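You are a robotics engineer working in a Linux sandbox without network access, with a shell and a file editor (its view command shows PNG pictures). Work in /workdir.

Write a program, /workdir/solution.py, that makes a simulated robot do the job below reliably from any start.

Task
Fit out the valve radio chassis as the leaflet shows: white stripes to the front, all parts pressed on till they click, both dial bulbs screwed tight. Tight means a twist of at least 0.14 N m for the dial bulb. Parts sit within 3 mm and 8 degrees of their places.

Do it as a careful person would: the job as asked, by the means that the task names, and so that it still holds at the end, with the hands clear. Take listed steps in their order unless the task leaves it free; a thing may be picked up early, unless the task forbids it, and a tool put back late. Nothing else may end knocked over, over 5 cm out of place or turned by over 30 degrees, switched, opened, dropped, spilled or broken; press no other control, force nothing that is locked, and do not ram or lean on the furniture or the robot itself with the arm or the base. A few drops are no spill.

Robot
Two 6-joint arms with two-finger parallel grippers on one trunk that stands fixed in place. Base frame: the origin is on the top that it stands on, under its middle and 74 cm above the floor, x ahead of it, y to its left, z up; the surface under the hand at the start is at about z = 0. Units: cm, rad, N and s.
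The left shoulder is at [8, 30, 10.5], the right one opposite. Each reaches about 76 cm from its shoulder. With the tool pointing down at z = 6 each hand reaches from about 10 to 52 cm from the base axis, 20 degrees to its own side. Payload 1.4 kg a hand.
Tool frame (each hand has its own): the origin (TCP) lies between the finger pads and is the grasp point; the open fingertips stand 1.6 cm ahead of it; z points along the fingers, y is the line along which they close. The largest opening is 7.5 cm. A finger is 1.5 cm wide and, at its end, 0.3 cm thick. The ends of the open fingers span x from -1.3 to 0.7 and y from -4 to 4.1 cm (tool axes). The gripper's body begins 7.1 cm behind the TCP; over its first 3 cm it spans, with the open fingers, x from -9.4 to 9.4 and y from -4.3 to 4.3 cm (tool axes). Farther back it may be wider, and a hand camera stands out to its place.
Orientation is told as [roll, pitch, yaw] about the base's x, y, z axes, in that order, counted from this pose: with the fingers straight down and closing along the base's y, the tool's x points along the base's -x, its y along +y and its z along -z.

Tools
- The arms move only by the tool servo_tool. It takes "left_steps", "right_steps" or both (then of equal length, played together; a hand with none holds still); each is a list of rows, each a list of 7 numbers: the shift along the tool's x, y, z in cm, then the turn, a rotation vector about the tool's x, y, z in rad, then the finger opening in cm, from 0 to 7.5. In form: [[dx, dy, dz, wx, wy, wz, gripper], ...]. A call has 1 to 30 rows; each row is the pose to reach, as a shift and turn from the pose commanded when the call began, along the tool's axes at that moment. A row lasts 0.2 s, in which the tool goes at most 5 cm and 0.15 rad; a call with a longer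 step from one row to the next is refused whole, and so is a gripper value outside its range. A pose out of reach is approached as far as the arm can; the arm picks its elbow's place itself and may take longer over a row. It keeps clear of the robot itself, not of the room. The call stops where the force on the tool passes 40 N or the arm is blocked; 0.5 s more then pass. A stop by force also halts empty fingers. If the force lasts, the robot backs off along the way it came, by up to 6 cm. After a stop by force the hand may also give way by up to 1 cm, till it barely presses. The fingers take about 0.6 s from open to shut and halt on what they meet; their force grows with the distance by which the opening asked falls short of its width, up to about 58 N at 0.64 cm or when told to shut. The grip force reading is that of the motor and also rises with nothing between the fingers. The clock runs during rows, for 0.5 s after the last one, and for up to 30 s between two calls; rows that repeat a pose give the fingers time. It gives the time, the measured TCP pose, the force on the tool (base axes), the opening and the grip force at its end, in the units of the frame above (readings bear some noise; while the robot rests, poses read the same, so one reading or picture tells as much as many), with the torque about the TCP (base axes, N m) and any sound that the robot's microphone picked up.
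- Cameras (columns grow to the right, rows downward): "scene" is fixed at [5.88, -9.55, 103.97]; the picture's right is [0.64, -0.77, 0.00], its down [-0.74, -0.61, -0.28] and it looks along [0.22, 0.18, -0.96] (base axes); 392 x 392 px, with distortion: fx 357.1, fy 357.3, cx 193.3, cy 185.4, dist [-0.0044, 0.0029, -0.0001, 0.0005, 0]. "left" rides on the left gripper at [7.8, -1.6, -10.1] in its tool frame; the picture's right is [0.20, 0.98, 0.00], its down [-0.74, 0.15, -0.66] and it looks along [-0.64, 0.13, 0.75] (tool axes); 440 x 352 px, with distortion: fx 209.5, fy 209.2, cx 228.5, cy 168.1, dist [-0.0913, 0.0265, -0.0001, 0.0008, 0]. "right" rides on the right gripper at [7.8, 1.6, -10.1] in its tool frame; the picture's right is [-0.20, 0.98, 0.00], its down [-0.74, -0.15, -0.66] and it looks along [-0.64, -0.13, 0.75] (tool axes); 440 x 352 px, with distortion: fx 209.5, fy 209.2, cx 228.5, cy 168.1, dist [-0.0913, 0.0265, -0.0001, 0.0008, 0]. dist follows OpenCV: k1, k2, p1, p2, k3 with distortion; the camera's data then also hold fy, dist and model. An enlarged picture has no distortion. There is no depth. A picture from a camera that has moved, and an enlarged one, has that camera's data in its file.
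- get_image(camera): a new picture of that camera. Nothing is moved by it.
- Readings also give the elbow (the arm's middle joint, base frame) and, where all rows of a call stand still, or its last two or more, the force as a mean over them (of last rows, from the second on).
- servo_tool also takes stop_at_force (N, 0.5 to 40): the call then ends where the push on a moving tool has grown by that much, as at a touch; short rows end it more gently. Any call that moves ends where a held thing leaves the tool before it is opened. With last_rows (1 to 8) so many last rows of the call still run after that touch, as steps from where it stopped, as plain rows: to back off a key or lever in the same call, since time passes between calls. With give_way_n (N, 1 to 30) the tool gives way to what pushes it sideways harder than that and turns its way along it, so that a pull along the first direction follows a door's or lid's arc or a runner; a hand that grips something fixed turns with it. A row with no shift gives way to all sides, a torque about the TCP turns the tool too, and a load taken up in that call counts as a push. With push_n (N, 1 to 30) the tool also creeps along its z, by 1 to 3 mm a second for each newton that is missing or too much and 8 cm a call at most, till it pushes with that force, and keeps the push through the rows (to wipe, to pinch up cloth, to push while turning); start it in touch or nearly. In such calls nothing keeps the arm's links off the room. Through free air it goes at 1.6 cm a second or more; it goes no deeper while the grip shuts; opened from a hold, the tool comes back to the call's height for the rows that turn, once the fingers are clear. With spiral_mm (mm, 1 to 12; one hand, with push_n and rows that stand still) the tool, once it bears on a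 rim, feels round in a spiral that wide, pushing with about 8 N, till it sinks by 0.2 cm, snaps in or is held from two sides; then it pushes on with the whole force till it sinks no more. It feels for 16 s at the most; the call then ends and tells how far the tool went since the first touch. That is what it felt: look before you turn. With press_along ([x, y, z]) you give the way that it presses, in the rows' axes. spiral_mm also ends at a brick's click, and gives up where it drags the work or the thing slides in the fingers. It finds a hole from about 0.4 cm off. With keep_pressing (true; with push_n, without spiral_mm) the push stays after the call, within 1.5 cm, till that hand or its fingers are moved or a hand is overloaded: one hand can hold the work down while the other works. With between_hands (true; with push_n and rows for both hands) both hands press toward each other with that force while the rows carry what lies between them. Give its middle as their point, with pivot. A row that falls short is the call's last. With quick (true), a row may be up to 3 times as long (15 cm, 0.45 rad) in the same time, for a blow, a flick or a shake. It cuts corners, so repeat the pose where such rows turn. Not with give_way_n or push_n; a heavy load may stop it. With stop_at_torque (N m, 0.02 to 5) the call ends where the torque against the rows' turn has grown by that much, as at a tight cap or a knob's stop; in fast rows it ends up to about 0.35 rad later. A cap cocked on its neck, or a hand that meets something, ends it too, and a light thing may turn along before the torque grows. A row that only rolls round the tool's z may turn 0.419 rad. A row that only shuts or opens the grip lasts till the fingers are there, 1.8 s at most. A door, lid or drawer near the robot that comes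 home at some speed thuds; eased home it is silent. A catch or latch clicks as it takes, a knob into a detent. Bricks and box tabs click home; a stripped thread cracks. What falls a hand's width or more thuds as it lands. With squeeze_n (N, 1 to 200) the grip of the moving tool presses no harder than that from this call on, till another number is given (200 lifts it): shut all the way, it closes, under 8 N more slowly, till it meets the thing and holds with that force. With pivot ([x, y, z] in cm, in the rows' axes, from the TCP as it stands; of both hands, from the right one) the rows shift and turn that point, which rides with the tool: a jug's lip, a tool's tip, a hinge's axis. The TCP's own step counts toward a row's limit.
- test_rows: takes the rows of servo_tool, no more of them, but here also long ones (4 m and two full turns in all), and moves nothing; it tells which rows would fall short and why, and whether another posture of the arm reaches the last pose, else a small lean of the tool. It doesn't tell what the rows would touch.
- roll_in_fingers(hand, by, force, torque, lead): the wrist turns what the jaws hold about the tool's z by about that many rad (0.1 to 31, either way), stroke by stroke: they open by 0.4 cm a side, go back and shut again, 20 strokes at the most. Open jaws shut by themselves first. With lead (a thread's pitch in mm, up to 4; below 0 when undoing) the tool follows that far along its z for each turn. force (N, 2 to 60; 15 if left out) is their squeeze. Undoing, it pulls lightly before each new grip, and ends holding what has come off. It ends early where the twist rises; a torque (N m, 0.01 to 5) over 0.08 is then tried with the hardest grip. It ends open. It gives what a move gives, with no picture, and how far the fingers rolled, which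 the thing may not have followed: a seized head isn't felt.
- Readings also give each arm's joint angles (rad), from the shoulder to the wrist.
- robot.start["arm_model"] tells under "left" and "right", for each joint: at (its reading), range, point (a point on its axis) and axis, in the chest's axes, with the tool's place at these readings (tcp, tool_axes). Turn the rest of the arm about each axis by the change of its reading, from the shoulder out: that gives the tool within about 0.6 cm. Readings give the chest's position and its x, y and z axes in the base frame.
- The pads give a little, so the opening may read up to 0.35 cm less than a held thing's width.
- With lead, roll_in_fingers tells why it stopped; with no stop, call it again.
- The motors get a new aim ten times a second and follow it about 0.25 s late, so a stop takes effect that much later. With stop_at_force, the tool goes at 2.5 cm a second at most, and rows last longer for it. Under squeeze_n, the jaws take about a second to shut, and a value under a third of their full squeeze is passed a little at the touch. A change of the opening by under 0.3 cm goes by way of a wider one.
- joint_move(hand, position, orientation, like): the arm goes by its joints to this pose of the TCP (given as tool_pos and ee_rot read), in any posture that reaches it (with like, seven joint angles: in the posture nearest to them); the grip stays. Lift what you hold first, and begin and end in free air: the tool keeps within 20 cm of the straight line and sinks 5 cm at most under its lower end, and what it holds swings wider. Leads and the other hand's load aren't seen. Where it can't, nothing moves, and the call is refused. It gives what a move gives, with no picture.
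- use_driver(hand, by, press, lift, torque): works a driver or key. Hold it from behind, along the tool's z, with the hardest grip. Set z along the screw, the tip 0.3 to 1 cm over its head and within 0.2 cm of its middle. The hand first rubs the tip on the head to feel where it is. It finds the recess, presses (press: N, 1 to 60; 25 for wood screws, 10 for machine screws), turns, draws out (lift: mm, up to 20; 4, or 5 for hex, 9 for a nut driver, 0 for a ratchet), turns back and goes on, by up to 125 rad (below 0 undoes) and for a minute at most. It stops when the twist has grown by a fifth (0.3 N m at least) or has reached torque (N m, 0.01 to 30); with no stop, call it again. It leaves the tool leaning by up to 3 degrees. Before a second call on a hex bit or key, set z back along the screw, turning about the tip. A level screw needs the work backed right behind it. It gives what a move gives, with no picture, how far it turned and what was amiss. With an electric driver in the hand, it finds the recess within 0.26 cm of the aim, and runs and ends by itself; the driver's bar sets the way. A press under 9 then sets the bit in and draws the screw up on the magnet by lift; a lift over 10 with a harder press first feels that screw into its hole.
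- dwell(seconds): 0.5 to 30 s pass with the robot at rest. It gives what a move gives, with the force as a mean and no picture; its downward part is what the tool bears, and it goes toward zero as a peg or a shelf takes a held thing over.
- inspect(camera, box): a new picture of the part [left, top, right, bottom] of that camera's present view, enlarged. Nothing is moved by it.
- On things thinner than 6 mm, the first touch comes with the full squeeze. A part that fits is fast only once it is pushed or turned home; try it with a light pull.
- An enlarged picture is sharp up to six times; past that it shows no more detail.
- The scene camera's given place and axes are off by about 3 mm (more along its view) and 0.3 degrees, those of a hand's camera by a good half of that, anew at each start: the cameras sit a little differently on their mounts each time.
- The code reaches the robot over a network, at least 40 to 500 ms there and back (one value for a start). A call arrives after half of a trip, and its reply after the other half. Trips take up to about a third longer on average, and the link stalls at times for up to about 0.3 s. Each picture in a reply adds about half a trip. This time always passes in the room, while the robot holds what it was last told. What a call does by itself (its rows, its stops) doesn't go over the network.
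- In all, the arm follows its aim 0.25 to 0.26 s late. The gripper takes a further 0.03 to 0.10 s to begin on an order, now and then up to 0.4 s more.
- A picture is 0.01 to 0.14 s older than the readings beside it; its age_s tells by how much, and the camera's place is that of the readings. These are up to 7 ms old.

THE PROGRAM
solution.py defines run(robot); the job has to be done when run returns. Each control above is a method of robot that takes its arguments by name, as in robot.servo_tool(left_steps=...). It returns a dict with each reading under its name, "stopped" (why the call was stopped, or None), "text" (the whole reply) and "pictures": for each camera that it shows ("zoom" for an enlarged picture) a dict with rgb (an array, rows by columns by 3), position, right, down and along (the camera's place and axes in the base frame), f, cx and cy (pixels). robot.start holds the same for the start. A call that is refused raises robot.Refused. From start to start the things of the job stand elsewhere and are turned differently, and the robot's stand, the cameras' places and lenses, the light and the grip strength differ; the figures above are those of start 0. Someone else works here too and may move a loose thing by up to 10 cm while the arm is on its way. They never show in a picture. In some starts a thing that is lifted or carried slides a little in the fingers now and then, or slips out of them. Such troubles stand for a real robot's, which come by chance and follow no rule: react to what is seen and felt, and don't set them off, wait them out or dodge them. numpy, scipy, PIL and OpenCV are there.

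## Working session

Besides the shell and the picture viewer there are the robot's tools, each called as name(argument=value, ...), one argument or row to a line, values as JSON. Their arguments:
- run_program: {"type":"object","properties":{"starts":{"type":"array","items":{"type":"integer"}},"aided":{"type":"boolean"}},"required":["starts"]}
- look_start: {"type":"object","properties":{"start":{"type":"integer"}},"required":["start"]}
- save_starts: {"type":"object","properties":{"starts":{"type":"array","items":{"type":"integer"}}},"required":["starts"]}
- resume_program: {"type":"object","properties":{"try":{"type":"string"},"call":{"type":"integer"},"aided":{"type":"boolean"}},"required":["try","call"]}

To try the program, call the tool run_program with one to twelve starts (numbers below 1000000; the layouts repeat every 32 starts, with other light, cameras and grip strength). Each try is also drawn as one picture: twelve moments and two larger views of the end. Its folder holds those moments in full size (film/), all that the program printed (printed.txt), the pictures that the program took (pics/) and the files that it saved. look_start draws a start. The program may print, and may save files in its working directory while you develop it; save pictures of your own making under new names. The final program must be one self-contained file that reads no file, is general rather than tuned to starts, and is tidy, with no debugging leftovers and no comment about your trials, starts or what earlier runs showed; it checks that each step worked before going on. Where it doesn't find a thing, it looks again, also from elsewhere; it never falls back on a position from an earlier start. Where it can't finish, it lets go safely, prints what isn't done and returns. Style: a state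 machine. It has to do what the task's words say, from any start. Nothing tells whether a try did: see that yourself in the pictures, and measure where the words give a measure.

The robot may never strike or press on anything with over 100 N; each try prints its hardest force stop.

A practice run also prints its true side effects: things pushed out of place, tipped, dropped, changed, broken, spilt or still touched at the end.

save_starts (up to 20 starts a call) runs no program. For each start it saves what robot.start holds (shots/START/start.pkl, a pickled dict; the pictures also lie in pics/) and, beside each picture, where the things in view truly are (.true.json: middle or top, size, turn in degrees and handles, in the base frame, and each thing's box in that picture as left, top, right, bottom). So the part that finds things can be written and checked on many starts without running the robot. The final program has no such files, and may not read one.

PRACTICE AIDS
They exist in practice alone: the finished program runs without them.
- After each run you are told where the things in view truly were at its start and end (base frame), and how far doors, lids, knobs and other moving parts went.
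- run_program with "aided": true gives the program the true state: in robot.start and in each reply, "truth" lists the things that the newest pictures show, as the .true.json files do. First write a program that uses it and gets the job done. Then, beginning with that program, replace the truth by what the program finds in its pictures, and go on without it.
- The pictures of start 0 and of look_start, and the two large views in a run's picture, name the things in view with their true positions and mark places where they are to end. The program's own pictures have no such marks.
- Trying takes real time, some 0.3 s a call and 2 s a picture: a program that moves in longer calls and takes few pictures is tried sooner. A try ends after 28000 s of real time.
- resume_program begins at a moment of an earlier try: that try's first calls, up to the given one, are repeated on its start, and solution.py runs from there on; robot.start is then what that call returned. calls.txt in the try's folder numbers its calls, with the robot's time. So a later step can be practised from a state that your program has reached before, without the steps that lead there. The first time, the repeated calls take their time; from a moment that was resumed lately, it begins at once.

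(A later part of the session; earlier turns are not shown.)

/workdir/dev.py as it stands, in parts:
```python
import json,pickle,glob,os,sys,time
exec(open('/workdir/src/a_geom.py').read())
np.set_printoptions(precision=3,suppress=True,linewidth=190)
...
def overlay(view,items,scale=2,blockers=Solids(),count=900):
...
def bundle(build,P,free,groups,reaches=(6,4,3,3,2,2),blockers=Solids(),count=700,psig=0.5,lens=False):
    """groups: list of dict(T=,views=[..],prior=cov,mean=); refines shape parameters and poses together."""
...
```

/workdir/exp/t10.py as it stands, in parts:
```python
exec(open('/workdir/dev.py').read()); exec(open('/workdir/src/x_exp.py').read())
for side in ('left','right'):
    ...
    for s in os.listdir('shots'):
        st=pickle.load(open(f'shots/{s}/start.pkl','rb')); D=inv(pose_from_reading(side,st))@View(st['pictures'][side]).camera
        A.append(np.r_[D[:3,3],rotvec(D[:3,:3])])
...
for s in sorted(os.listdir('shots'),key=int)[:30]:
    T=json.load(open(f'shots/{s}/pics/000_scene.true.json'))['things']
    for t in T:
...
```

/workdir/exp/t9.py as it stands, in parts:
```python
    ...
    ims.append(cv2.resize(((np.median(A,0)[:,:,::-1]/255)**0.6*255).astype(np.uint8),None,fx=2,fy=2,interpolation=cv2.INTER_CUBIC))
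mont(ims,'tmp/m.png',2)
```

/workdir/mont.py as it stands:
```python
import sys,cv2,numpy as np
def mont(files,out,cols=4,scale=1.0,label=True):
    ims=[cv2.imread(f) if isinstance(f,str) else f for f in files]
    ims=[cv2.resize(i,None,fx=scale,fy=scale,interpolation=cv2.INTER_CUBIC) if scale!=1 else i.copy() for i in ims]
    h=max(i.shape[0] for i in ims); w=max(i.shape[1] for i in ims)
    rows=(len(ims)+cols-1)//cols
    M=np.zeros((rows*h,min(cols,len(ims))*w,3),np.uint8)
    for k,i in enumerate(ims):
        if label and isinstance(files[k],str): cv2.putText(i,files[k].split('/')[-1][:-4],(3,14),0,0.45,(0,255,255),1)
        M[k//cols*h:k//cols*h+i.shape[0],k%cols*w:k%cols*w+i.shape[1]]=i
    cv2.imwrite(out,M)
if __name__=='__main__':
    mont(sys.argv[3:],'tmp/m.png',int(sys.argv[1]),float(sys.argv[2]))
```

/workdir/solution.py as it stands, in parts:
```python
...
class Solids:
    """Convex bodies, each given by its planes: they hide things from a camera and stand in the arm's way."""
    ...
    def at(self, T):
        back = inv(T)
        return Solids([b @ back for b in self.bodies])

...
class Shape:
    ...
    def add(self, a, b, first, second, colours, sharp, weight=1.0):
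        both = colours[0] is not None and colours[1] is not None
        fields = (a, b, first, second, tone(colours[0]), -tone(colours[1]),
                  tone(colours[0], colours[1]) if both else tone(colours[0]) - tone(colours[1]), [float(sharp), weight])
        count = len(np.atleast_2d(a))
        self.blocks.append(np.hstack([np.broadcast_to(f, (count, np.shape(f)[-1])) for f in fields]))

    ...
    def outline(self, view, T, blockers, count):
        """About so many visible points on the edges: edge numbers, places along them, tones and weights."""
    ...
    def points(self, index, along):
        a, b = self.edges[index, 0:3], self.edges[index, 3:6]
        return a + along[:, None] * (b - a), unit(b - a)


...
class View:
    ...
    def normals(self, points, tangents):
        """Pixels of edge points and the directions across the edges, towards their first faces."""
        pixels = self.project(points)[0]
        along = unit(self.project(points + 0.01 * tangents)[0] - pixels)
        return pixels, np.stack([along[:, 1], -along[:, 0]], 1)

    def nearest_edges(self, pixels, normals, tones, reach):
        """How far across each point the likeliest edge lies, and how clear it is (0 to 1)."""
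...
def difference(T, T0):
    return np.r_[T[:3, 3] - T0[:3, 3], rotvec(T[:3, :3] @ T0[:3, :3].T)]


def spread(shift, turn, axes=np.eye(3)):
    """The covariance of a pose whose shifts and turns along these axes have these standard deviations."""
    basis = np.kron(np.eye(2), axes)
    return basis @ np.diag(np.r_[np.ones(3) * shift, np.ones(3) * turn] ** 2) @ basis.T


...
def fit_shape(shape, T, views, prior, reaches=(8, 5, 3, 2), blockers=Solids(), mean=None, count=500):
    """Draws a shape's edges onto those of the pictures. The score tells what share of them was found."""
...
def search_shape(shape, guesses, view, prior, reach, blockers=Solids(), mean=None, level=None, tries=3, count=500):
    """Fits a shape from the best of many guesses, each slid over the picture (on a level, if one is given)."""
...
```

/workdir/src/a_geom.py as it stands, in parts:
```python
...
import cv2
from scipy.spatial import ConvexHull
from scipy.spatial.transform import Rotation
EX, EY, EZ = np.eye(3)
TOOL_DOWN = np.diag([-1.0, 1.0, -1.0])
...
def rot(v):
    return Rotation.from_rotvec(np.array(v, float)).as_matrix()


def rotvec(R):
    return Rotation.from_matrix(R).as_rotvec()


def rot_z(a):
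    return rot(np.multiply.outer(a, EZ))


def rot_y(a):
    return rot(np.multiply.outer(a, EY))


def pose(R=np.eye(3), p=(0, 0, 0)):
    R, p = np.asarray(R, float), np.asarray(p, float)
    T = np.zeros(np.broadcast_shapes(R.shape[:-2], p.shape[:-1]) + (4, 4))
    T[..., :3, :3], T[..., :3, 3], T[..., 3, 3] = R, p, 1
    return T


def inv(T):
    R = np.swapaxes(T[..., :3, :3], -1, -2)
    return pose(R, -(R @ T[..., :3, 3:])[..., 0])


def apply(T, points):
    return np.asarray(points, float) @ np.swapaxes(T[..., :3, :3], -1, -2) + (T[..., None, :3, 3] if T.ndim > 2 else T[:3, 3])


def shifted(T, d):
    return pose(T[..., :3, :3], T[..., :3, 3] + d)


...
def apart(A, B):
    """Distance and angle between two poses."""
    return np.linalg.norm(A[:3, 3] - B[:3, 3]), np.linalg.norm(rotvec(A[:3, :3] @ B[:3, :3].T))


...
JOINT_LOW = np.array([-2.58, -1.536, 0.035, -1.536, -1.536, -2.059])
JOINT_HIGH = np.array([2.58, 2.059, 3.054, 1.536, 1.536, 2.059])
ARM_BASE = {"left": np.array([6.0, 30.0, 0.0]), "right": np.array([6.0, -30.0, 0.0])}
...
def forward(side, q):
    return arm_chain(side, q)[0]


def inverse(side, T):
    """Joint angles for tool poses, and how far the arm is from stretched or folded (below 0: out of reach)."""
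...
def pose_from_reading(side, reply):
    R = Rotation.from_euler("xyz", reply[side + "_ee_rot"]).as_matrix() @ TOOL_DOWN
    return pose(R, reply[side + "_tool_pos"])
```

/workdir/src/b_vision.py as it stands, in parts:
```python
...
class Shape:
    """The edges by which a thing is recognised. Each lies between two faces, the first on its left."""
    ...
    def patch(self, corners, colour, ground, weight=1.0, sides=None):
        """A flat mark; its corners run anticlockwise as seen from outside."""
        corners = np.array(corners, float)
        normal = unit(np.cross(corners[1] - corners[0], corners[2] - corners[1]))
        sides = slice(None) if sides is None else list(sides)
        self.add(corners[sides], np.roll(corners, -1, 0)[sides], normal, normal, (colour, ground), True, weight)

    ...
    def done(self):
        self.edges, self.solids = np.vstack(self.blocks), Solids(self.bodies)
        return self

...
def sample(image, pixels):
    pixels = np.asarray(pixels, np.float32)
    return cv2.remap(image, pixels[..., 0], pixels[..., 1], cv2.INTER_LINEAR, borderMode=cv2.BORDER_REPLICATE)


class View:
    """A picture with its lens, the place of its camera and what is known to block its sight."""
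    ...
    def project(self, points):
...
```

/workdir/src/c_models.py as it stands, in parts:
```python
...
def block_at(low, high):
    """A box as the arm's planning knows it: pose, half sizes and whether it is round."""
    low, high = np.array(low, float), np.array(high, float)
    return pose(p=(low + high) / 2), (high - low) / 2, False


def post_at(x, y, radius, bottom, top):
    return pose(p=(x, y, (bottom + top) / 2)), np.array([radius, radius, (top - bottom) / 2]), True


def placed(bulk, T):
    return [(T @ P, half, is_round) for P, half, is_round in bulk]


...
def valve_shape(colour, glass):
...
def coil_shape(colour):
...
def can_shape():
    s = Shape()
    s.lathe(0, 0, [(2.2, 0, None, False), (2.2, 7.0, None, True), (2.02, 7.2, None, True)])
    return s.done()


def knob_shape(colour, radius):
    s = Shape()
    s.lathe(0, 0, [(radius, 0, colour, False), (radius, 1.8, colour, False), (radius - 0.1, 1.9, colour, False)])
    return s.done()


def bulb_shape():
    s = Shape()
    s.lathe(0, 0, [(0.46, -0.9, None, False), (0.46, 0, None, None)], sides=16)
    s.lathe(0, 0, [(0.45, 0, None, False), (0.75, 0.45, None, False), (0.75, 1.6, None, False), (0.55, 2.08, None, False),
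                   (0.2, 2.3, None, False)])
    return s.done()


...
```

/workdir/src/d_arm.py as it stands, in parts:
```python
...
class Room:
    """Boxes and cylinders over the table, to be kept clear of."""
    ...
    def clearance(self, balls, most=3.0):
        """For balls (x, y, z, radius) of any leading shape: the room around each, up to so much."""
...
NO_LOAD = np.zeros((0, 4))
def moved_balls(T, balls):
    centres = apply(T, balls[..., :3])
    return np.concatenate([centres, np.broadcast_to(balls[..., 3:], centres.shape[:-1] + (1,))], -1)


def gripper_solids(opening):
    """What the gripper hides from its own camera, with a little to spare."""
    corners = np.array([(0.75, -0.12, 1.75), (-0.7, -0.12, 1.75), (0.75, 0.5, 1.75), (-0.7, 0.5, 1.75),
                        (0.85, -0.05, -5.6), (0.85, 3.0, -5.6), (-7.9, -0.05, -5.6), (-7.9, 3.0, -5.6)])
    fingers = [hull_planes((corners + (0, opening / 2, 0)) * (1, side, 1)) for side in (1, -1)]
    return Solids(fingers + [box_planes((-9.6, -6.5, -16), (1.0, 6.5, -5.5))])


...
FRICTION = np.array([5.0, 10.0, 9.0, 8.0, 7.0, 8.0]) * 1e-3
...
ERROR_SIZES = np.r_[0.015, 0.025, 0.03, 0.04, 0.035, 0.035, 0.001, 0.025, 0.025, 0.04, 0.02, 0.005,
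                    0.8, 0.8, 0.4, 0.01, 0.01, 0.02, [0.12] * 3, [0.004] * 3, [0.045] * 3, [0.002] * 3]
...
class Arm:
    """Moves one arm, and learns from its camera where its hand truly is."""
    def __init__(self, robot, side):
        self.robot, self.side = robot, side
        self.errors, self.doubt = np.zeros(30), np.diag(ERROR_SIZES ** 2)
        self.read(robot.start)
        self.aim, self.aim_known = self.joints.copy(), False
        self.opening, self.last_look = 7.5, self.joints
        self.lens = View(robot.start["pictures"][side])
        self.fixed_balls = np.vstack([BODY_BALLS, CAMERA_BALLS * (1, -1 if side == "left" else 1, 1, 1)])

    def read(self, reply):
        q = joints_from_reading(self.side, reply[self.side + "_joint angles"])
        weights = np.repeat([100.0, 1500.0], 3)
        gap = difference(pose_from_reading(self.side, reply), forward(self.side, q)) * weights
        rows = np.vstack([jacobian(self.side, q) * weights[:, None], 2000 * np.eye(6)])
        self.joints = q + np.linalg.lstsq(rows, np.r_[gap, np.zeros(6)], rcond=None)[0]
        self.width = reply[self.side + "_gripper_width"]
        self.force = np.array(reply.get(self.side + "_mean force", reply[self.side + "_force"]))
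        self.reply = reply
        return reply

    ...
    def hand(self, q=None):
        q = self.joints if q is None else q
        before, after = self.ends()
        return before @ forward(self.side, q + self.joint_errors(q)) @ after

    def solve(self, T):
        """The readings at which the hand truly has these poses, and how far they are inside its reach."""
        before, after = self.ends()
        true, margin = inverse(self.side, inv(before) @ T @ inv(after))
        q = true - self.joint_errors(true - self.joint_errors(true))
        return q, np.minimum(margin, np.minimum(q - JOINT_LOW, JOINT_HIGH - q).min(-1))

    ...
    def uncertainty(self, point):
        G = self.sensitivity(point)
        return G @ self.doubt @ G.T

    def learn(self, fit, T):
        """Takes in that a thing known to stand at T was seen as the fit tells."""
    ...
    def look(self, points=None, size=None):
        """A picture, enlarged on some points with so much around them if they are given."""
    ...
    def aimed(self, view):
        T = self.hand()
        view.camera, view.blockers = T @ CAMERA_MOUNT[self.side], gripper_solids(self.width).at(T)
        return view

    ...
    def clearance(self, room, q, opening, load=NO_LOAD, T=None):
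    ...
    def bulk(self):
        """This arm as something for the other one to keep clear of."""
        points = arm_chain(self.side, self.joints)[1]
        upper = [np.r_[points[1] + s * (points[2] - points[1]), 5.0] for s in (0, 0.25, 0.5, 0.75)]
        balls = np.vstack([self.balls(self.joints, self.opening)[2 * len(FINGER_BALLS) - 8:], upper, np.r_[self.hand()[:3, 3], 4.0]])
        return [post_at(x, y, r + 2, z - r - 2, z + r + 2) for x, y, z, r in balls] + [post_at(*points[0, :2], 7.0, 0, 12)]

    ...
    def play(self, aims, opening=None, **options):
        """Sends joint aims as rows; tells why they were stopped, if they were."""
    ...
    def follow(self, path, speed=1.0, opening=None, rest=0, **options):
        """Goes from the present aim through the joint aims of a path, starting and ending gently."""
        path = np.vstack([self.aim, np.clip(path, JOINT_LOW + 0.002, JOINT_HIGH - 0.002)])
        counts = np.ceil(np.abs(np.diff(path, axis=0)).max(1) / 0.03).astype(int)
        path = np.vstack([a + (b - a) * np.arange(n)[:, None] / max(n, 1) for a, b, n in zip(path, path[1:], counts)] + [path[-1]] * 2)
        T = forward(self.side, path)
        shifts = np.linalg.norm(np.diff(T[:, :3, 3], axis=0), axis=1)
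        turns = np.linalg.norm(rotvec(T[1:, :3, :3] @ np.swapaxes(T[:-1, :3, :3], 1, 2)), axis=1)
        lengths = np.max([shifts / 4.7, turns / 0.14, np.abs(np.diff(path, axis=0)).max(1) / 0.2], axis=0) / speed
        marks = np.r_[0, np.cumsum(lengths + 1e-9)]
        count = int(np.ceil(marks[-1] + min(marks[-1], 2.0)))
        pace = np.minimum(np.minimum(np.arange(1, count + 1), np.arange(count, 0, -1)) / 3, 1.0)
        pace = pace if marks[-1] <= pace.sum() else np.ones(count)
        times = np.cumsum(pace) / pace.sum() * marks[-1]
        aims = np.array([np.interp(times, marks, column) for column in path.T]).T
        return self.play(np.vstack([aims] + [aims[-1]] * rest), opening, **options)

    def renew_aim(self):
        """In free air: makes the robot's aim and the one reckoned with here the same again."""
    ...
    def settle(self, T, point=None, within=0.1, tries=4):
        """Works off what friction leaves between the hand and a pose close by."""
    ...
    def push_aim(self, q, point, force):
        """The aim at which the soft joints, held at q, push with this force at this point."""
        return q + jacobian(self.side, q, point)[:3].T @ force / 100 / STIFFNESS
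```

```bash
cd /workdir && python3 - <<'EOF'
p='src/d_arm.py'; s=open(p).read()
old=s[s.index("        counts = np.ceil(np.abs(np.diff(path, axis=0))"):s.index("        T = forward(self.side, path)\n        shifts")]
s=s.replace(old,'''        path = dense(np.c_[path, np.r_[np.ravel(speed)[0], np.broadcast_to(speed, len(path) - 1)]])
        path, speed = path[:, :6], path[1:, 6]
''')
s=s.replace('''def gripper_solids(opening):''','''def dense(path, step=0.03):
    """A path of joint angles with no joint going farther than so much from point to point."""
    path = np.asarray(path)
    counts = np.maximum(np.ceil(np.abs(np.diff(path[:, :6], axis=0)).max(1) / step), 1).astype(int)
    return np.vstack([a + (b - a) * np.arange(n)[:, None] / n for a, b, n in zip(path, path[1:], counts)] + [path[-1]])


def gripper_solids(opening):''')
open(p,'w').write(s)
p='src/a_geom.py'; s=open(p).read()
s=s.replace("from scipy.spatial import ConvexHull","from scipy.sparse.csgraph import dijkstra\nfrom scipy.spatial import ConvexHull")
open(p,'w').write(s)
EOF
cat > src/e_paths.py <<'EOF'


# ---------------------------------------------------------------- ways through the room
TRAVEL_GAP, TRAVEL_HEIGHT = 1.5, 6.0
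JOINT_COSTS = np.array([1.0, 1.0, 0.8, 0.6, 0.6, 0.4])


def ladder(arm, q, pivot):
    """Joint angles that raise a point of the hand step by step, the hand leaning out as little as its wrist allows."""
    T = arm.hand(q)
    point = apply(T, pivot)
    out = np.array([np.cos(q[0]), np.sin(q[0]), 0])
    leans, shifts = (g.ravel() for g in np.meshgrid(np.arange(0, 1.3, 0.03), [0, 1.5, 4, 8, -1.5, -4, -8]))
    leaning = pose(rot(np.outer(leans, np.cross(out, EZ))), point + np.outer(shifts, out)) @ shifted(T, -point)
    rungs = [q]
    for height in np.arange(1.0, 25.0, 1.5):
        options, margins = arm.solve(shifted(leaning, height * EZ))
        costs = np.where((margins > 0.02) & (np.abs(options - rungs[-1]).max(1) < 0.6), leans + 0.15 * np.abs(shifts), np.inf)
        if np.isinf(costs.min()):
            break
        rungs.append(options[np.argmin(costs)])
    return np.array(rungs)


def route(arm, room, goal, opening, load=NO_LOAD):
    """A clear path of joint angles from where the arm is to a goal, with a speed for each point; None if there is none."""
    def gaps(path):
        return arm.clearance(room, path, opening, load).min(-1)

    def lowest(path):
        balls = arm.balls(path, opening, load)
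        return (balls[..., 2] - balls[..., 3]).min(-1)

    held = moved_balls(arm.hand(), load)
    pivot = load[np.argmin(held[:, 2]), :3] if len(load) else np.zeros(3)
    up, down = ladder(arm, arm.joints, pivot), ladder(arm, goal, pivot)
    rng = np.random.default_rng(0)
    for extra in (0, 60, 200):
        shares = rng.uniform(-0.1, 1.1, (extra + 12, 6))
        shares[:12] = np.repeat(np.linspace(0, 1, 4), 3)[:, None]
        vias = arm.joints + shares * (goal - arm.joints)
        vias[:, 1:4] = np.tile([(-0.3, 1.7, 0.9), (-0.5, 1.5, 1.2), (0.1, 1.2, 0.9)], (len(vias) // 3 + 1, 1))[:len(vias)]
        vias[12:] = np.clip(vias[12:] + rng.normal(0, 0.35, (extra, 6)), JOINT_LOW + 0.1, JOINT_HIGH - 0.1)
        nodes = np.vstack([up, down, vias])
        room_at, height = gaps(nodes), lowest(nodes)
        lengths = np.linalg.norm((nodes[:, None] - nodes) * JOINT_COSTS, axis=2)
        tools = forward(arm.side, nodes)[:, :3, 3]
        short = (np.linalg.norm(tools[:, None] - tools, axis=2) < 6) & (lengths < 0.3)
        wanted = TRAVEL_GAP if extra < 200 else 0.5
        free = (room_at >= wanted) & (height >= TRAVEL_HEIGHT)
        needs = np.where(short, np.minimum(np.minimum.outer(room_at, room_at) - 0.1, wanted), wanted)
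        usable = np.outer(free, free) | (short & (needs > 0))
        for first, count in ((0, len(up)), (len(up), len(down))):
            k = np.arange(first, first + count - 1)
            needs[k, k + 1] = needs[k + 1, k] = min(room_at[first] - 0.15, 0.15)
            usable[k, k + 1] = usable[k + 1, k] = True
        lengths = np.where(usable, lengths + 0.01 + 0.3 * lengths * np.exp(-np.minimum.outer(room_at, room_at)), 0)
        checked = set()
        for _ in range(80):
            cost, previous = dijkstra(lengths, indices=len(up), return_predecessors=True)
            if np.isinf(cost[0]):
                break
            way = [0]
            while way[-1] != len(up):
                way.append(previous[way[-1]])
            for a, b in zip(way, way[1:]):
                if (a, b) not in checked:
                    between = dense(nodes[[a, b]])
                    if gaps(between).min() < needs[a, b] or (not short[a, b] and free[a] and lowest(between).min() < TRAVEL_HEIGHT - 1):
                        lengths[a, b] = lengths[b, a] = 0
                        break
                    checked.add((a, b))
            else:
                path = dense(nodes[way])[1:]
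                return path, np.clip(gaps(path) / 2.5, 0.25, 1.0)
    return None
EOF
cat > exp/e5.py <<'EOF'
import pickle,time
np.set_printoptions(precision=2,suppress=True,linewidth=190)
OUT=open('out.txt','w',buffering=1); LOG=[]
def say(*a): print(*a,file=OUT)
def tool_rot(yaw=0.,tilt=0.): return rot_z(yaw)@rot_y(-tilt)@TOOL_DOWN
def draw(name,view,items,bl=Solids()):
    im=cv2.resize(view.rgb[:,:,::-1],None,fx=1.5,fy=1.5,interpolation=cv2.INTER_CUBIC)
    for shape,T in items:
        i,a,t,w=shape.outline(view,T,bl if shape is CHASSIS else Solids(),300)
        if not len(i): continue
        l,tg=shape.points(i,a); px,n=view.normals(apply(T,l),tg@T[:3,:3].T); o,c=view.nearest_edges(px,n,t,2)
        for p,oo,cc in zip(px,o,c): cv2.circle(im,tuple(np.rint(((p+.5)*1.5-.5)*16).astype(int)),12,(0,255,0) if cc>0.15 and abs(oo)<1 else (0,0,255),-1,cv2.LINE_AA,4)
    cv2.imwrite(f'v{len(LOG):02d}_{name}.png',im); LOG.append((name,view.rgb,view.camera,view.focal,view.centre,view.dist,view.blockers,[T for _,T in items]))
K={'red valve':dict(shape=valve_shape((170,42,35),STRAIGHT_GLASS),r=1.7,top=9,tail=1.5,h=6.8,seat=(0.4,8.4,5.7)),
   'black valve':dict(shape=valve_shape((50,46,46),BLACK_GLASS),r=2.1,top=9.4,tail=1.5,h=7.5,seat=(7.2,-5.6,5.7)),
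   'clear glass valve':dict(shape=valve_shape(None,CLEAR_GLASS),r=2.05,top=9.9,tail=1.5,h=6.8,seat=(7.2,13.5,5.7)),
   'purple coil':dict(shape=coil_shape((110,60,140)),r=1.55,top=4.6,tail=1.5,h=3.2,seat=(0.4,-8.4,5.7)),
   'green coil':dict(shape=coil_shape((50,120,60)),r=1.55,top=4.6,tail=1.5,h=3.2,seat=(0.4,14,5.7)),
   'screening can':dict(shape=can_shape(),r=2.2,top=7.2,tail=0,h=6.3,seat=(0.4,-8.4,4.0),enter=0.9),
   'brown fluted knob':dict(shape=knob_shape((60,35,25),1.28),r=1.3,top=1.9,tail=0,h=1.9,seat=(-7.3,-4.9,4.5),enter=1.0),
   'black fluted knob':dict(shape=knob_shape((30,30,30),1.88),r=1.9,top=1.9,tail=0,h=1.9,seat=(-7.3,0,4.5),enter=1.0),
   'dial bulb':dict(shape=bulb_shape(),r=.75,top=2.3,tail=.9,h=2.1,seat=(-7.3,-9.6,5.6))}
class X:
    def __init__(s,robot):
        s.robot=robot; s.arms={k:Arm(robot,k) for k in('left','right')}; s.things=[]
        for t in robot.start['truth']:
            c=np.array(t['centre']); R=rot_z(np.radians(t['yaw']+90))
            if 'chassis' in t['name']: s.C=pose(R,(c[0],c[1],0))
            elif t['name'] in K and t['tilt']<10: s.things.append([t['name'],pose(R,(c[0],c[1],c[2]-t['size'][2]/2+K[t['name']]['tail']))])
            else: s.things.append(['other',pose(R,c),t['foot_top_z'][1],max(t['size'][:2] if t['tilt']<10 else t['size'])/2])
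    def room(s,arm,skip=None):
        b=placed(CHASSIS_BULK+[block_at((24,-25,0),(40,25,25)),block_at((-17,19,0),(17,32,2)),block_at((-15,-33,0),(17,-18,2))],s.C)+[post_at(0,0,5,0,80)]
        for t in s.things:
            if t is skip: continue
            x,y,z=t[1][:3,3]; b.append(post_at(x,y,t[3],0,t[2]) if t[0]=='other' else post_at(x,y,K[t[0]]['r'],0,z+K[t[0]]['top']))
        return Room(b+s.arms['left' if arm.side=='right' else 'right'].bulk())
    def go(s,arm,T,load=NO_LOAD,skip=None,opening=None,q=None):
        if q is None: q,m=arm.solve(T); assert m>0,('reach',q,m)
        t=time.process_time(); r=route(arm,s.room(arm,skip),q,arm.width if opening is None else opening,load); assert r is not None,'no route'
        why=arm.follow(r[0],r[1],opening); say('go',arm.side,'cpu %.2f'%(time.process_time()-t),arm.reply['clock'],why or '')
    def blockers(s,skip=None):
        B=Solids()
        for t in s.things:
            if t[0]!='other' and t is not skip: B=B+K[t[0]]['shape'].solids.at(t[1])
        return B
    def calib(s,arm,v,bl,wide=False):
        prior=arm.uncertainty(s.C[:3,3])
        f=search_shape(CHASSIS,[s.C],v,prior,30,bl,s.C) if wide else fit_shape(CHASSIS,s.C,[v],prior,(12,8,5,3,2),bl)
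        say(' chassis %.2f n%d surprise %.1f'%(f.score,f.count,f.surprise),difference(f.T,s.C)*[1,1,1,57,57,57])
        if f.score>0.25: arm.learn(f,s.C); arm.aimed(v)
    def prepare(s,arm):
        s.go(arm,None,q=np.array([arm.joints[0],-0.2,1.6,0.9,0,0])); arm.renew_aim()
        b=ARM_BASE[arm.side]; 
        for tgt,tilt,z,roll in (((0,0),.8,24,0),((3,4 if arm.side=='left' else -8),.4,16,0.8),((3,-2 if arm.side=='left' else -12),.4,16,-.8)):
            p=apply(s.C,[*tgt,0]); a=np.arctan2(*(p-b)[1::-1]); T=pose(rot_z(a)@rot_y(-tilt)@rot_z(roll)@TOOL_DOWN,p+z*EZ)
            s.go(arm,T); v=arm.look(); s.calib(arm,v,s.blockers(),True); draw('cal',v,[(CHASSIS,s.C)])
        say('errors',arm.errors/ERROR_SIZES)
    def park(s,arm): s.go(arm,None,q=np.array([1.2 if arm.side=='left' else -1.0,-0.4,1.7,0.9,0,0]))
    def tell(s,arm,tag,G,seat):
        P=inv(seat)@arm.hand()@G; extra=[l for l in arm.reply['text'].split('\n') if not l.startswith(('left','right','chest','clock'))]
        say(f'  {tag} t{arm.reply["clock"]} at',P[:3,3],np.degrees(rotvec(P[:3,:3])).round(1),'F',arm.force.round(0),'w',arm.width,extra or '')
    def pick(s,arm,name,index=0,keyed=True,rise=0):
        th=[t for t in s.things if t[0]==name][index]; k=K[name]; seat=s.C@pose(p=k['seat']); room=s.room(arm,th)
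        az=np.arange(36)*np.pi/18; best=None
        for al in np.arange(0,0.8,.1):
            G=pose(tool_rot(az,al),(0,0,k['h'])); 
            def cost(P,lift):
                q,m=arm.solve(P@G); m=np.minimum(m,arm.solve(shifted(P@G,lift*EZ))[1]); c=arm.clearance(room,q,2*k['r']+2).min(-1)
                return np.where((m>.04)&(c>0.05),al+.1*abs(q[:,5])+.3*abs(q[:,4]),99)
            a,b=cost(th[1],3),cost(seat,k.get('enter',k['tail'])+1.5+rise)
            tot=a[:,None]+b+(np.where(np.eye(36)>0,0,99) if keyed else 0); i,j=np.unravel_index(tot.argmin(),tot.shape)
            if best is None or tot[i,j]<best[0]: best=(tot[i,j],G[i],az[i]-az[j],al)
        assert best[0]<50,'no grasp'
        _,G,turn,al=best; seat=seat@pose(rot_z(-turn)); say('PICK',name,'tilt',al)
        T=th[1]@G; op=min(2*k['r']+2.2,7.5); pre=shifted(T,(k['top']-k['h']+2.4)*EZ)
        L=ladder(arm,arm.solve(T)[0],np.zeros(3)); n=int((k['top']-k['h']+2.4-1)/1.5)+2
        s.go(arm,None,q=L[n],opening=op)
        mid=apply(th[1],[[0,0,0],[0,0,k['top']]]); v=arm.look(mid,k['r']+1.5)
        f=search_shape(k['shape'],[th[1]],v,spread([.5,.5,.15],[.01,.01,.1]),40,s.blockers(th),th[1]); say(' part %.2f'%f.score,difference(f.T,th[1])*[1,1,1,57,57,57]); draw('pre',v,[(k['shape'],f.T)])
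        T=f.T@G; L=ladder(arm,arm.solve(T)[0],np.zeros(3))
        arm.follow(L[n::-1],0.3); arm.settle(T,within=.12); H=inv(arm.hand())@f.T
        arm.play([arm.aim]*3,0.0); s.tell(arm,'shut',H,f.T); say('   grip force',arm.reply[arm.side+'_gripper_force'])
        H=inv(arm.hand())@f.T; H[1,3]=0
        arm.follow([arm.solve(shifted(arm.hand(),d*EZ))[0] for d in (1,2,2.7)],0.15); s.tell(arm,'lifted',H,f.T)
        return th,k,H,seat
    def load(s,k,H): return moved_balls(H,np.array([(0,0,z,k['r']) for z in np.linspace(-k['tail']+k['r'],k['top']-k['r'],4)]))
    def sight(s,arm,th,k,H,seat,loose=1.):
        P=arm.hand()@H; v=arm.look(np.vstack([apply(P,[[0,0,0],[0,0,min(k['top'],4)]]),seat[:3,3]]),3.8)
        s.calib(arm,v,s.blockers(th)+k['shape'].solids.at(P)); P=arm.hand()@H
        f=fit_shape(k['shape'],P,[v],spread(.15*loose,.03*loose),(10,6,4,3,2),s.blockers(th)); H2=inv(arm.hand())@f.T
        say(' held %.2f'%f.score,difference(H2,H)*[1,1,1,57,57,57],'axis y',(H2[1,3]+H2[1,2]*k['h']).round(2)); draw('held',v,[(CHASSIS,s.C),(k['shape'],f.T)],s.blockers(th)+k['shape'].solids.at(f.T))
        return H2
    def down(s,arm,H,P0,depth,force,rows=6):
        q0=arm.solve(P0@inv(H))[0]; lead0=arm.aim-arm.joints; aims=[]
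        q1=arm.solve(shifted(P0,-depth*EZ)@inv(H))[0]; lead=np.where(abs(q1-q0)>0.004,FRICTION*np.sign(q1-q0),lead0)
        for u in np.arange(1,rows+1)/rows: aims.append(arm.push_aim(q0+u*(q1-q0),P0[:3,3],-EZ*force*u*u)+lead0+(lead-lead0)*min(1,2*u))
        return arm.play(aims+[aims[-1]]*2)
    def place(s,arm,th,k,H,seat,offsets,rise=0,top=34):
        e=k.get('enter',k['tail'])
        s.go(arm,shifted(seat,(e+1.2+rise)*EZ)@inv(H),s.load(k,H),th); H=s.sight(arm,th,k,H,seat)
        if rise:
            arm.settle(shifted(seat,(e+.3+rise)*EZ)@inv(H),seat[:3,3]+(e+rise)*EZ); arm.follow([arm.solve(shifted(seat,(e+.3+u)*EZ)@inv(H))[0] for u in np.linspace(rise,0,6)],.12)
        for n,off in enumerate(offsets):
            P0=seat@pose(rot_z(off[2]),(off[0],off[1],e+.25))
            if n: arm.follow([arm.solve(shifted(P0,.4*EZ)@inv(H))[0]],.15)
            arm.follow([arm.solve(P0@inv(H))[0]],.15); arm.settle(P0@inv(H),P0[:3,3]-e*EZ,.05)
            if n==0: H=s.sight(arm,th,k,H,seat,.4); arm.settle(P0@inv(H),P0[:3,3]-e*EZ,.05)
            s.tell(arm,f'hover {off}',H,seat); s.down(arm,H,P0,.9,1.5); s.tell(arm,'   down',H,seat)
        P=arm.hand()@H; z=P[2,3]-seat[2,3]
        for F in range(4,top+1,5):
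            z=max((arm.hand()@H)[2,3]-seat[2,3]-.4,-.2); q=arm.solve(shifted(seat,z*EZ)@inv(H))[0]
            why=arm.follow([arm.push_aim(q,seat[:3,3],-F*EZ)],.2,rest=2); s.tell(arm,f'press {F}',H,seat)
            if why or 'click' in arm.reply['text'].lower(): break
        arm.follow([arm.solve(seat@inv(H))[0]],.2,rest=2); s.tell(arm,'eased',H,seat)
        H=s.sight(arm,th,k,H,seat); s.tell(arm,'seen',H,seat); th[1]=arm.hand()@H
        return H
    def leave(s,arm,th,k,seat):
        arm.follow([arm.joints],.2); arm.play([arm.aim]*3,2*k['r']+1.6); s.tell(arm,'open',inv(arm.hand())@th[1],seat)
        L=ladder(arm,arm.joints,np.zeros(3)); arm.follow(L[:5],.3)
        if not arm.aim_known: arm.renew_aim()
        v=arm.look(np.vstack([seat[:3,3],apply(seat,[0,0,k['top']])]),4.5); s.calib(arm,v,s.blockers())
        f=fit_shape(k['shape'],th[1],[v],spread(.3,.05),(10,6,4,3,2),s.blockers(th)); say(' left at %.2f'%f.score,difference(f.T,seat)*[1,1,1,57,57,57]); draw('left',v,[(k['shape'],f.T)])
OFFS=[(0,0,0),(.15,0,0),(0,.15,0),(.3,0,0),(0,-.3,0),(0,0,.15),(0,0,0)]
def run(robot):
    x=X(robot); L,R=x.arms['left'],x.arms['right']
    try:
        if abs(x.C[1,3]-12)<1 and x.C[0,3]>29 and len([t for t in x.things if t[0]=='green coil' and t[1][0,3]>40]):
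            x.prepare(L)
            for name,kw,offs in (('purple coil',{},OFFS),('red valve',{},OFFS),('screening can',dict(keyed=False,rise=5.6),OFFS[:1]+OFFS[3:5]+OFFS[:1])):
                th,k,H,seat=x.pick(L,name,**kw); x.place(L,th,k,H,seat,offs,kw.get('rise',0)); x.leave(L,th,k,seat)
        else:
            x.park(L); x.prepare(R)
            for name in ('brown fluted knob','dial bulb'):
                th,k,H,seat=x.pick(R,name,keyed=False); H=x.place(R,th,k,H,seat,OFFS[:5]+OFFS[:1],top=34 if 'knob' in name else 4)
                if 'bulb' in name:
                    for i in range(3):
                        r=R.read(robot.roll_in_fingers(hand='right',by=12,force=15,torque=0.17,lead=1.5)); x.tell(R,'rolled',H,seat); say(r['text']); R.aim=R.joints.copy(); R.aim_known=False; R.opening=R.width
                        if 'twist' in r['text']: break
                x.leave(R,th,k,seat)
    finally:
        pickle.dump(LOG,open('log.pkl','wb'))
EOF
cat src/[a-e]_*.py exp/e5.py > solution.py
cat > exp/fake.py <<'EOF'
"""A kinematic stand-in, to catch plain errors before a try."""
import pickle,json,sys,os
src=open('/workdir/solution.py').read(); os.makedirs('/workdir/tmp/fake',exist_ok=True); os.chdir('/workdir/tmp/fake'); exec(src)
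class Fake:
    class Refused(Exception): pass
    def __init__(s,n):
        s.start=pickle.load(open(f'/workdir/shots/{n}/start.pkl','rb')); s.start['truth']=json.load(open(f'/workdir/shots/{n}/pics/000_scene.true.json'))['things']
        s.T={k:pose_from_reading(k,s.start) for k in('left','right')}; s.w={'left':7.5,'right':7.5}; s.t=0
    def reply(s):
        r=dict(clock=round(s.t,1),stopped=None,text='',pictures={})
        for k,T in s.T.items():
            q=inverse(k,T)[0]; g=-1 if k=='left' else 1
            r.update({k+'_tool_pos':T[:3,3],k+'_ee_rot':Rotation.from_matrix(T[:3,:3]@TOOL_DOWN).as_euler('xyz'),k+'_force':[0,0,0],k+'_torque':[0,0,0],k+'_gripper_width':s.w[k],k+'_gripper_force':0,k+'_joint angles':[g*q[0],q[1],0,q[2],q[3],g*q[4]+np.pi/2,g*q[5]]})
        return r
    def servo_tool(s,left_steps=None,right_steps=None,**kw):
        for k,rows in(('left',left_steps),('right',right_steps)):
            if rows:
                assert len(rows)<=30; T0=s.T[k]
                for r in rows:
                    T=T0@pose(rot(r[3:6]),r[:3]); d,a=apart(T,s.T[k]); assert d<5 and a<.15,(d,a); s.T[k]=T; s.t+=.2
                s.w[k]=r[6] or 3.
        s.t+=.7; return s.reply()
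    def joint_move(s,hand,position,orientation): s.T[hand]=pose(Rotation.from_euler('xyz',orientation).as_matrix()@TOOL_DOWN,position); return s.reply()
    def roll_in_fingers(s,**kw): return s.reply()
    def pic(s,c): p=dict(s.start['pictures'][c]); p['rgb']=p['rgb']*0; return p
    def get_image(s,camera): return dict(pictures={camera:s.pic(camera)})
    def inspect(s,camera,box): return dict(pictures={'zoom':s.pic(camera)})
run(Fake(int(sys.argv[1])))
EOF
python3 exp/fake.py 5; grep -E "^go|PICK" tmp/fake/out.txt;python3 exp/fake.py 0; grep -E "^go|PICK" tmp/fake/out.txt
```

```text
go left cpu 0.15 3.1 
go left cpu 0.15 6.6 
go left cpu 0.12 9.3 
go left cpu 0.23 13.0 
go left cpu 0.18 3.5 
go right cpu 0.17 6.0 
go right cpu 0.17 9.1 
go right cpu 0.26 11.4 
go right cpu 0.27 14.9 
PICK brown fluted knob tilt 0.0
go right cpu 0.17 17.4 
go right cpu 0.19 24.6 
PICK dial bulb tilt 0.0
go right cpu 0.11 75.9 
go right cpu 0.15 82.9 Traceback (most recent call last):
  File "/workdir/exp/fake.py", line 28, in <module>
    run(Fake(int(sys.argv[1])))
    ~~~^^^^^^^^^^^^^^^^^^^^^^^^
  File "<string>", line 1071, in run
  File "<string>", line 1014, in pick
AssertionError: no grasp
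```

```bash
cd /workdir && cat > exp/t11.py <<'EOF'
exec(open('/workdir/dev.py').read())
ims=[]
for s in (0,1,3,4,5,6,7,9,12,13,14,15):
    st=pickle.load(open(f'shots/{s}/start.pkl','rb')); v=View(st['pictures']['scene'])
    t=[t for t in json.load(open(f'shots/{s}/pics/000_scene.true.json'))['things'] if 'chassis' in t['name']][0]
    C=pose(rot_z(np.radians(t['yaw']+90)),(*t['centre'][:2],0)); k=4.5
    xs=np.arange(45,-35,-1/k); ys=np.arange(45,-60,-1/k); X,Y=np.meshgrid(xs,ys,indexing='ij')
    im=sample(v.rgb,v.project(apply(C,np.stack([X,Y,0*X+1],-1)))[0])[:,:,::-1].copy()
    for x in range(-30,45,10):
        for y in range(-50,45,10): cv2.circle(im,(int((45-y)*k),int((45-x)*k)),2 if x and y else 3,(0,0,255),-1)
    cv2.putText(im,f'{s} {t["centre"][:2]}',(3,14),0,.5,(0,255,255)); ims.append(im)
mont(ims,'tmp/m.png',4)
EOF
python3 exp/t11.py
```

```text
(no output)
```

View /workdir/tmp/m.png

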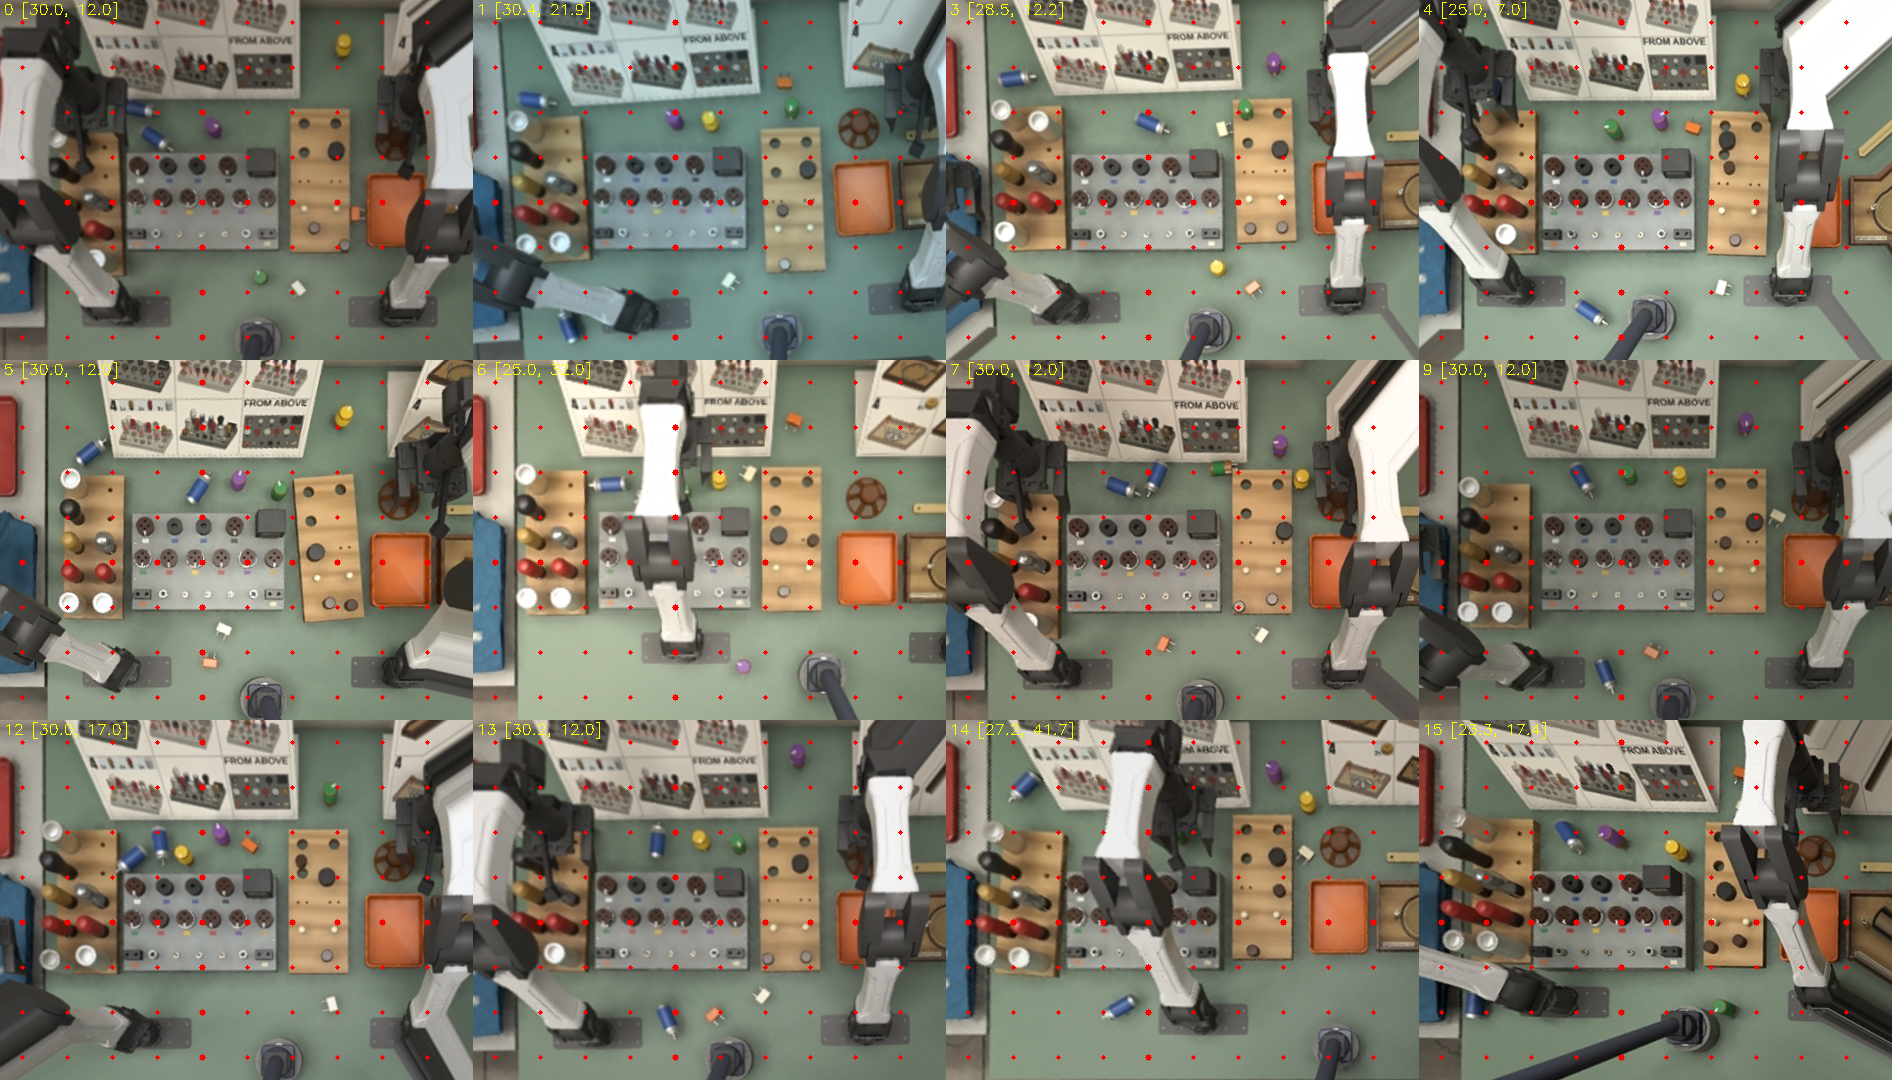

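```bash
cd /workdir && cat > exp/t12.py <<'EOF'
exec(open('/workdir/dev.py').read())
def leaflet(P):
    s=Shape(); w,h,a=P['w']/2,P['h'],P['a']/10; x,z=h*np.sin(a),h*np.cos(a)
    s.patch([(0,w,0.2),(0,-w,0.2),(x,-w,z),(x,w,z)],(215,210,195),(110,110,100)); return s.done()
P=dict(w=42,h=30,a=4.5); G=[]; ims=[]
for s in (0,1,2,3,4,5,7,9,12,13,24,27):
    st=pickle.load(open(f'shots/{s}/start.pkl','rb')); v=View(st['pictures']['scene'])
    t=[t for t in json.load(open(f'shots/{s}/pics/000_scene.true.json'))['things'] if 'chassis' in t['name']][0]
    C=pose(rot_z(np.radians(t['yaw']+90)),(*t['centre'][:2],0)); T=C@pose(p=(23,0,0))
    G.append(dict(T=T,mean=T,views=[v],prior=spread([1.5,1.5,.3],[.005,.005,.03]),C=C))
P=bundle(leaflet,P,['w','h','a'],G,reaches=(20,20,15,15,10,10,6,4,3,2),psig=3)
for g in G: print(difference(inv(g['C'])@g['T'],np.eye(4)),round(g['score'],2))
mont([overlay(g['views'][0],[(leaflet(P),g['T'])],1.2,count=200) for g in G[:8]],'tmp/m.png',4)
EOF
python3 exp/t12.py
```

```text
score 0.797 w=42.156(6.4) h=30.354(6.3) a=5.200(4.5) []
[23.608 -0.444 -0.195 -0.001 -0.001  0.   ] 0.81
[23.261  2.281  0.098 -0.    -0.001  0.065] 0.85
[23.392 -0.175  0.004 -0.     0.    -0.003] 0.86
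[24.918  0.38  -0.107 -0.002 -0.     0.031] 0.87
[23.304  0.116 -0.273 -0.002 -0.001 -0.   ] 0.84
[23.691 -1.104  0.141 -0.002  0.001  0.003] 0.91
[22.783 -0.732  0.228  0.001  0.001 -0.006] 0.79
[23.611  0.232  0.301  0.001  0.001 -0.002] 0.88
[23.359 -0.098 -0.01  -0.001  0.     0.002] 0.87
[23.532  0.524  0.051  0.    -0.     0.012] 0.81
[24.193 -0.209  0.057  0.    -0.     0.01 ] 0.63
[23.207  0.553 -0.152  0.002 -0.001  0.014] 0.44
```

View /workdir/tmp/m.png

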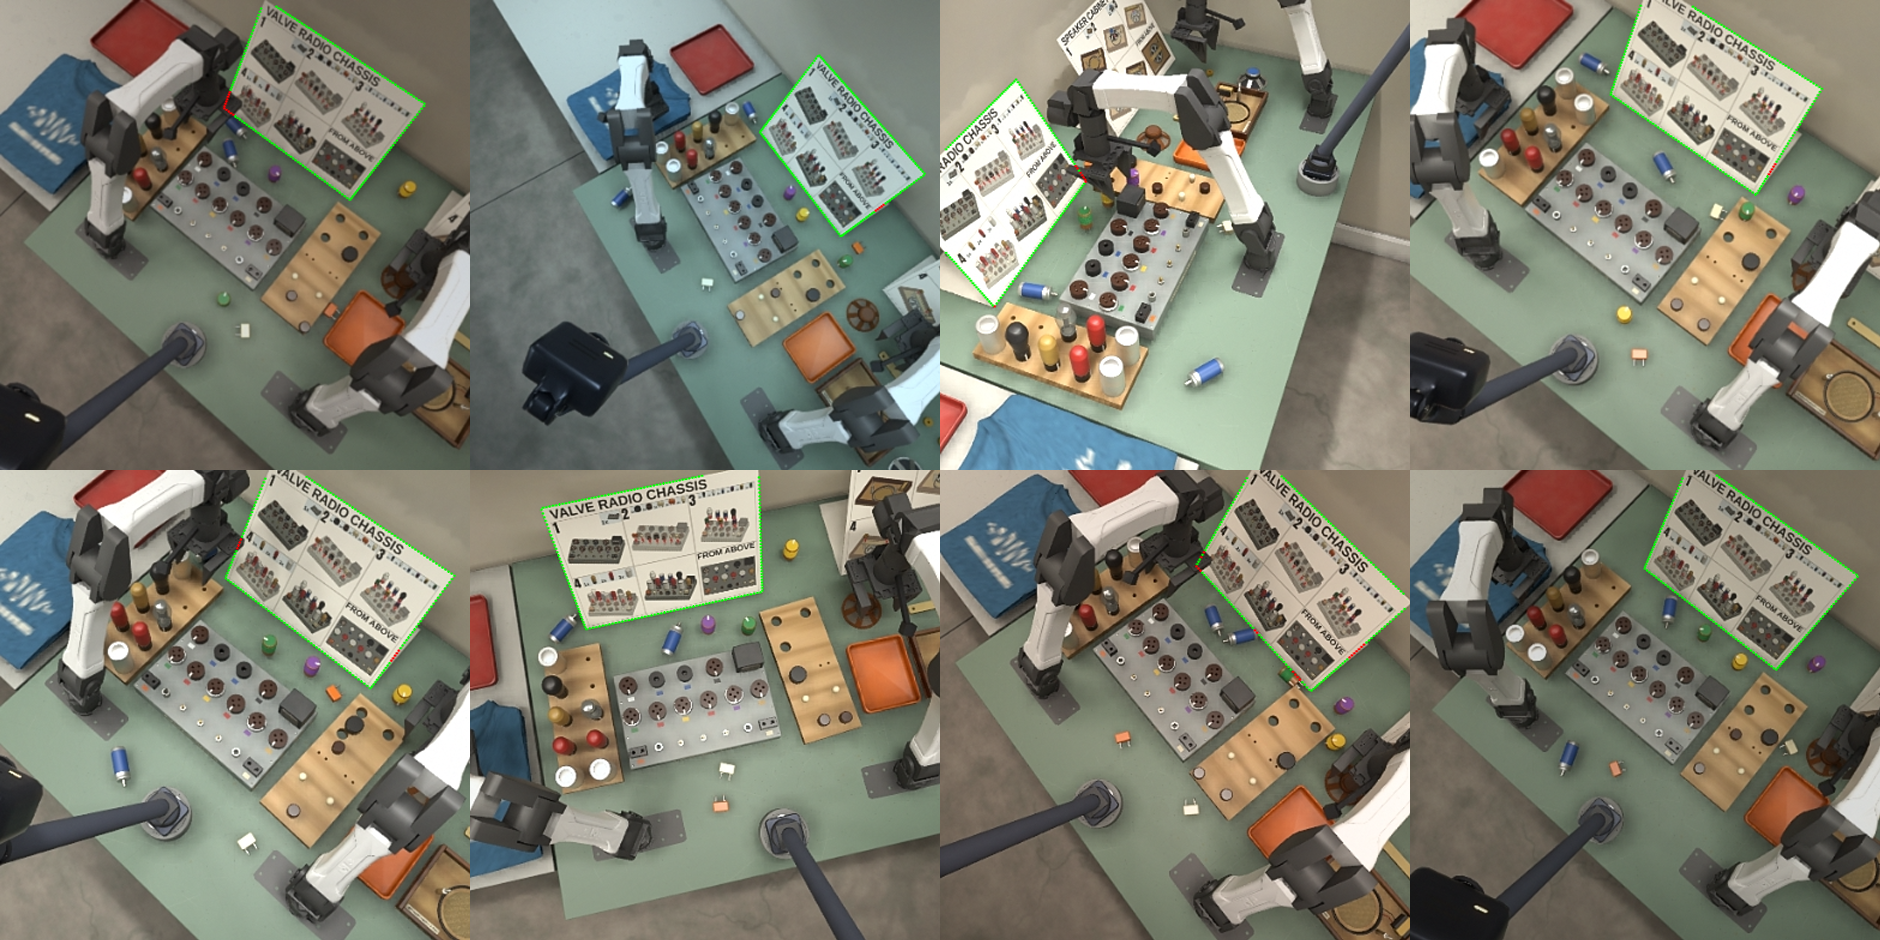

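```bash
cd /workdir && sed -i 's/block_at((24,-25,0),(40,25,25))/(pose(rot_y(0.52),(23.3,0,0))@pose(p=(4,0,15)),np.array([4,21.5,15.5]),False)/' exp/e5.py && cat src/[a-e]_*.py exp/e5.py > solution.py && python3 exp/fake.py 5; grep -E "^go|PICK" tmp/fake/out.txt
```

```text
go left cpu 0.16 3.1 
go left cpu 0.12 6.6 
go left cpu 0.10 9.3 
go left cpu 0.23 13.0 
PICK purple coil tilt 0.0
go left cpu 0.11 18.5 
go left cpu 0.24 29.9 
PICK red valve tilt 0.0
go left cpu 0.11 88.9 
go left cpu 0.28 96.9 
PICK screening can tilt 0.2
go left cpu 0.16 153.5 
go left cpu 0.17 161.9 
```

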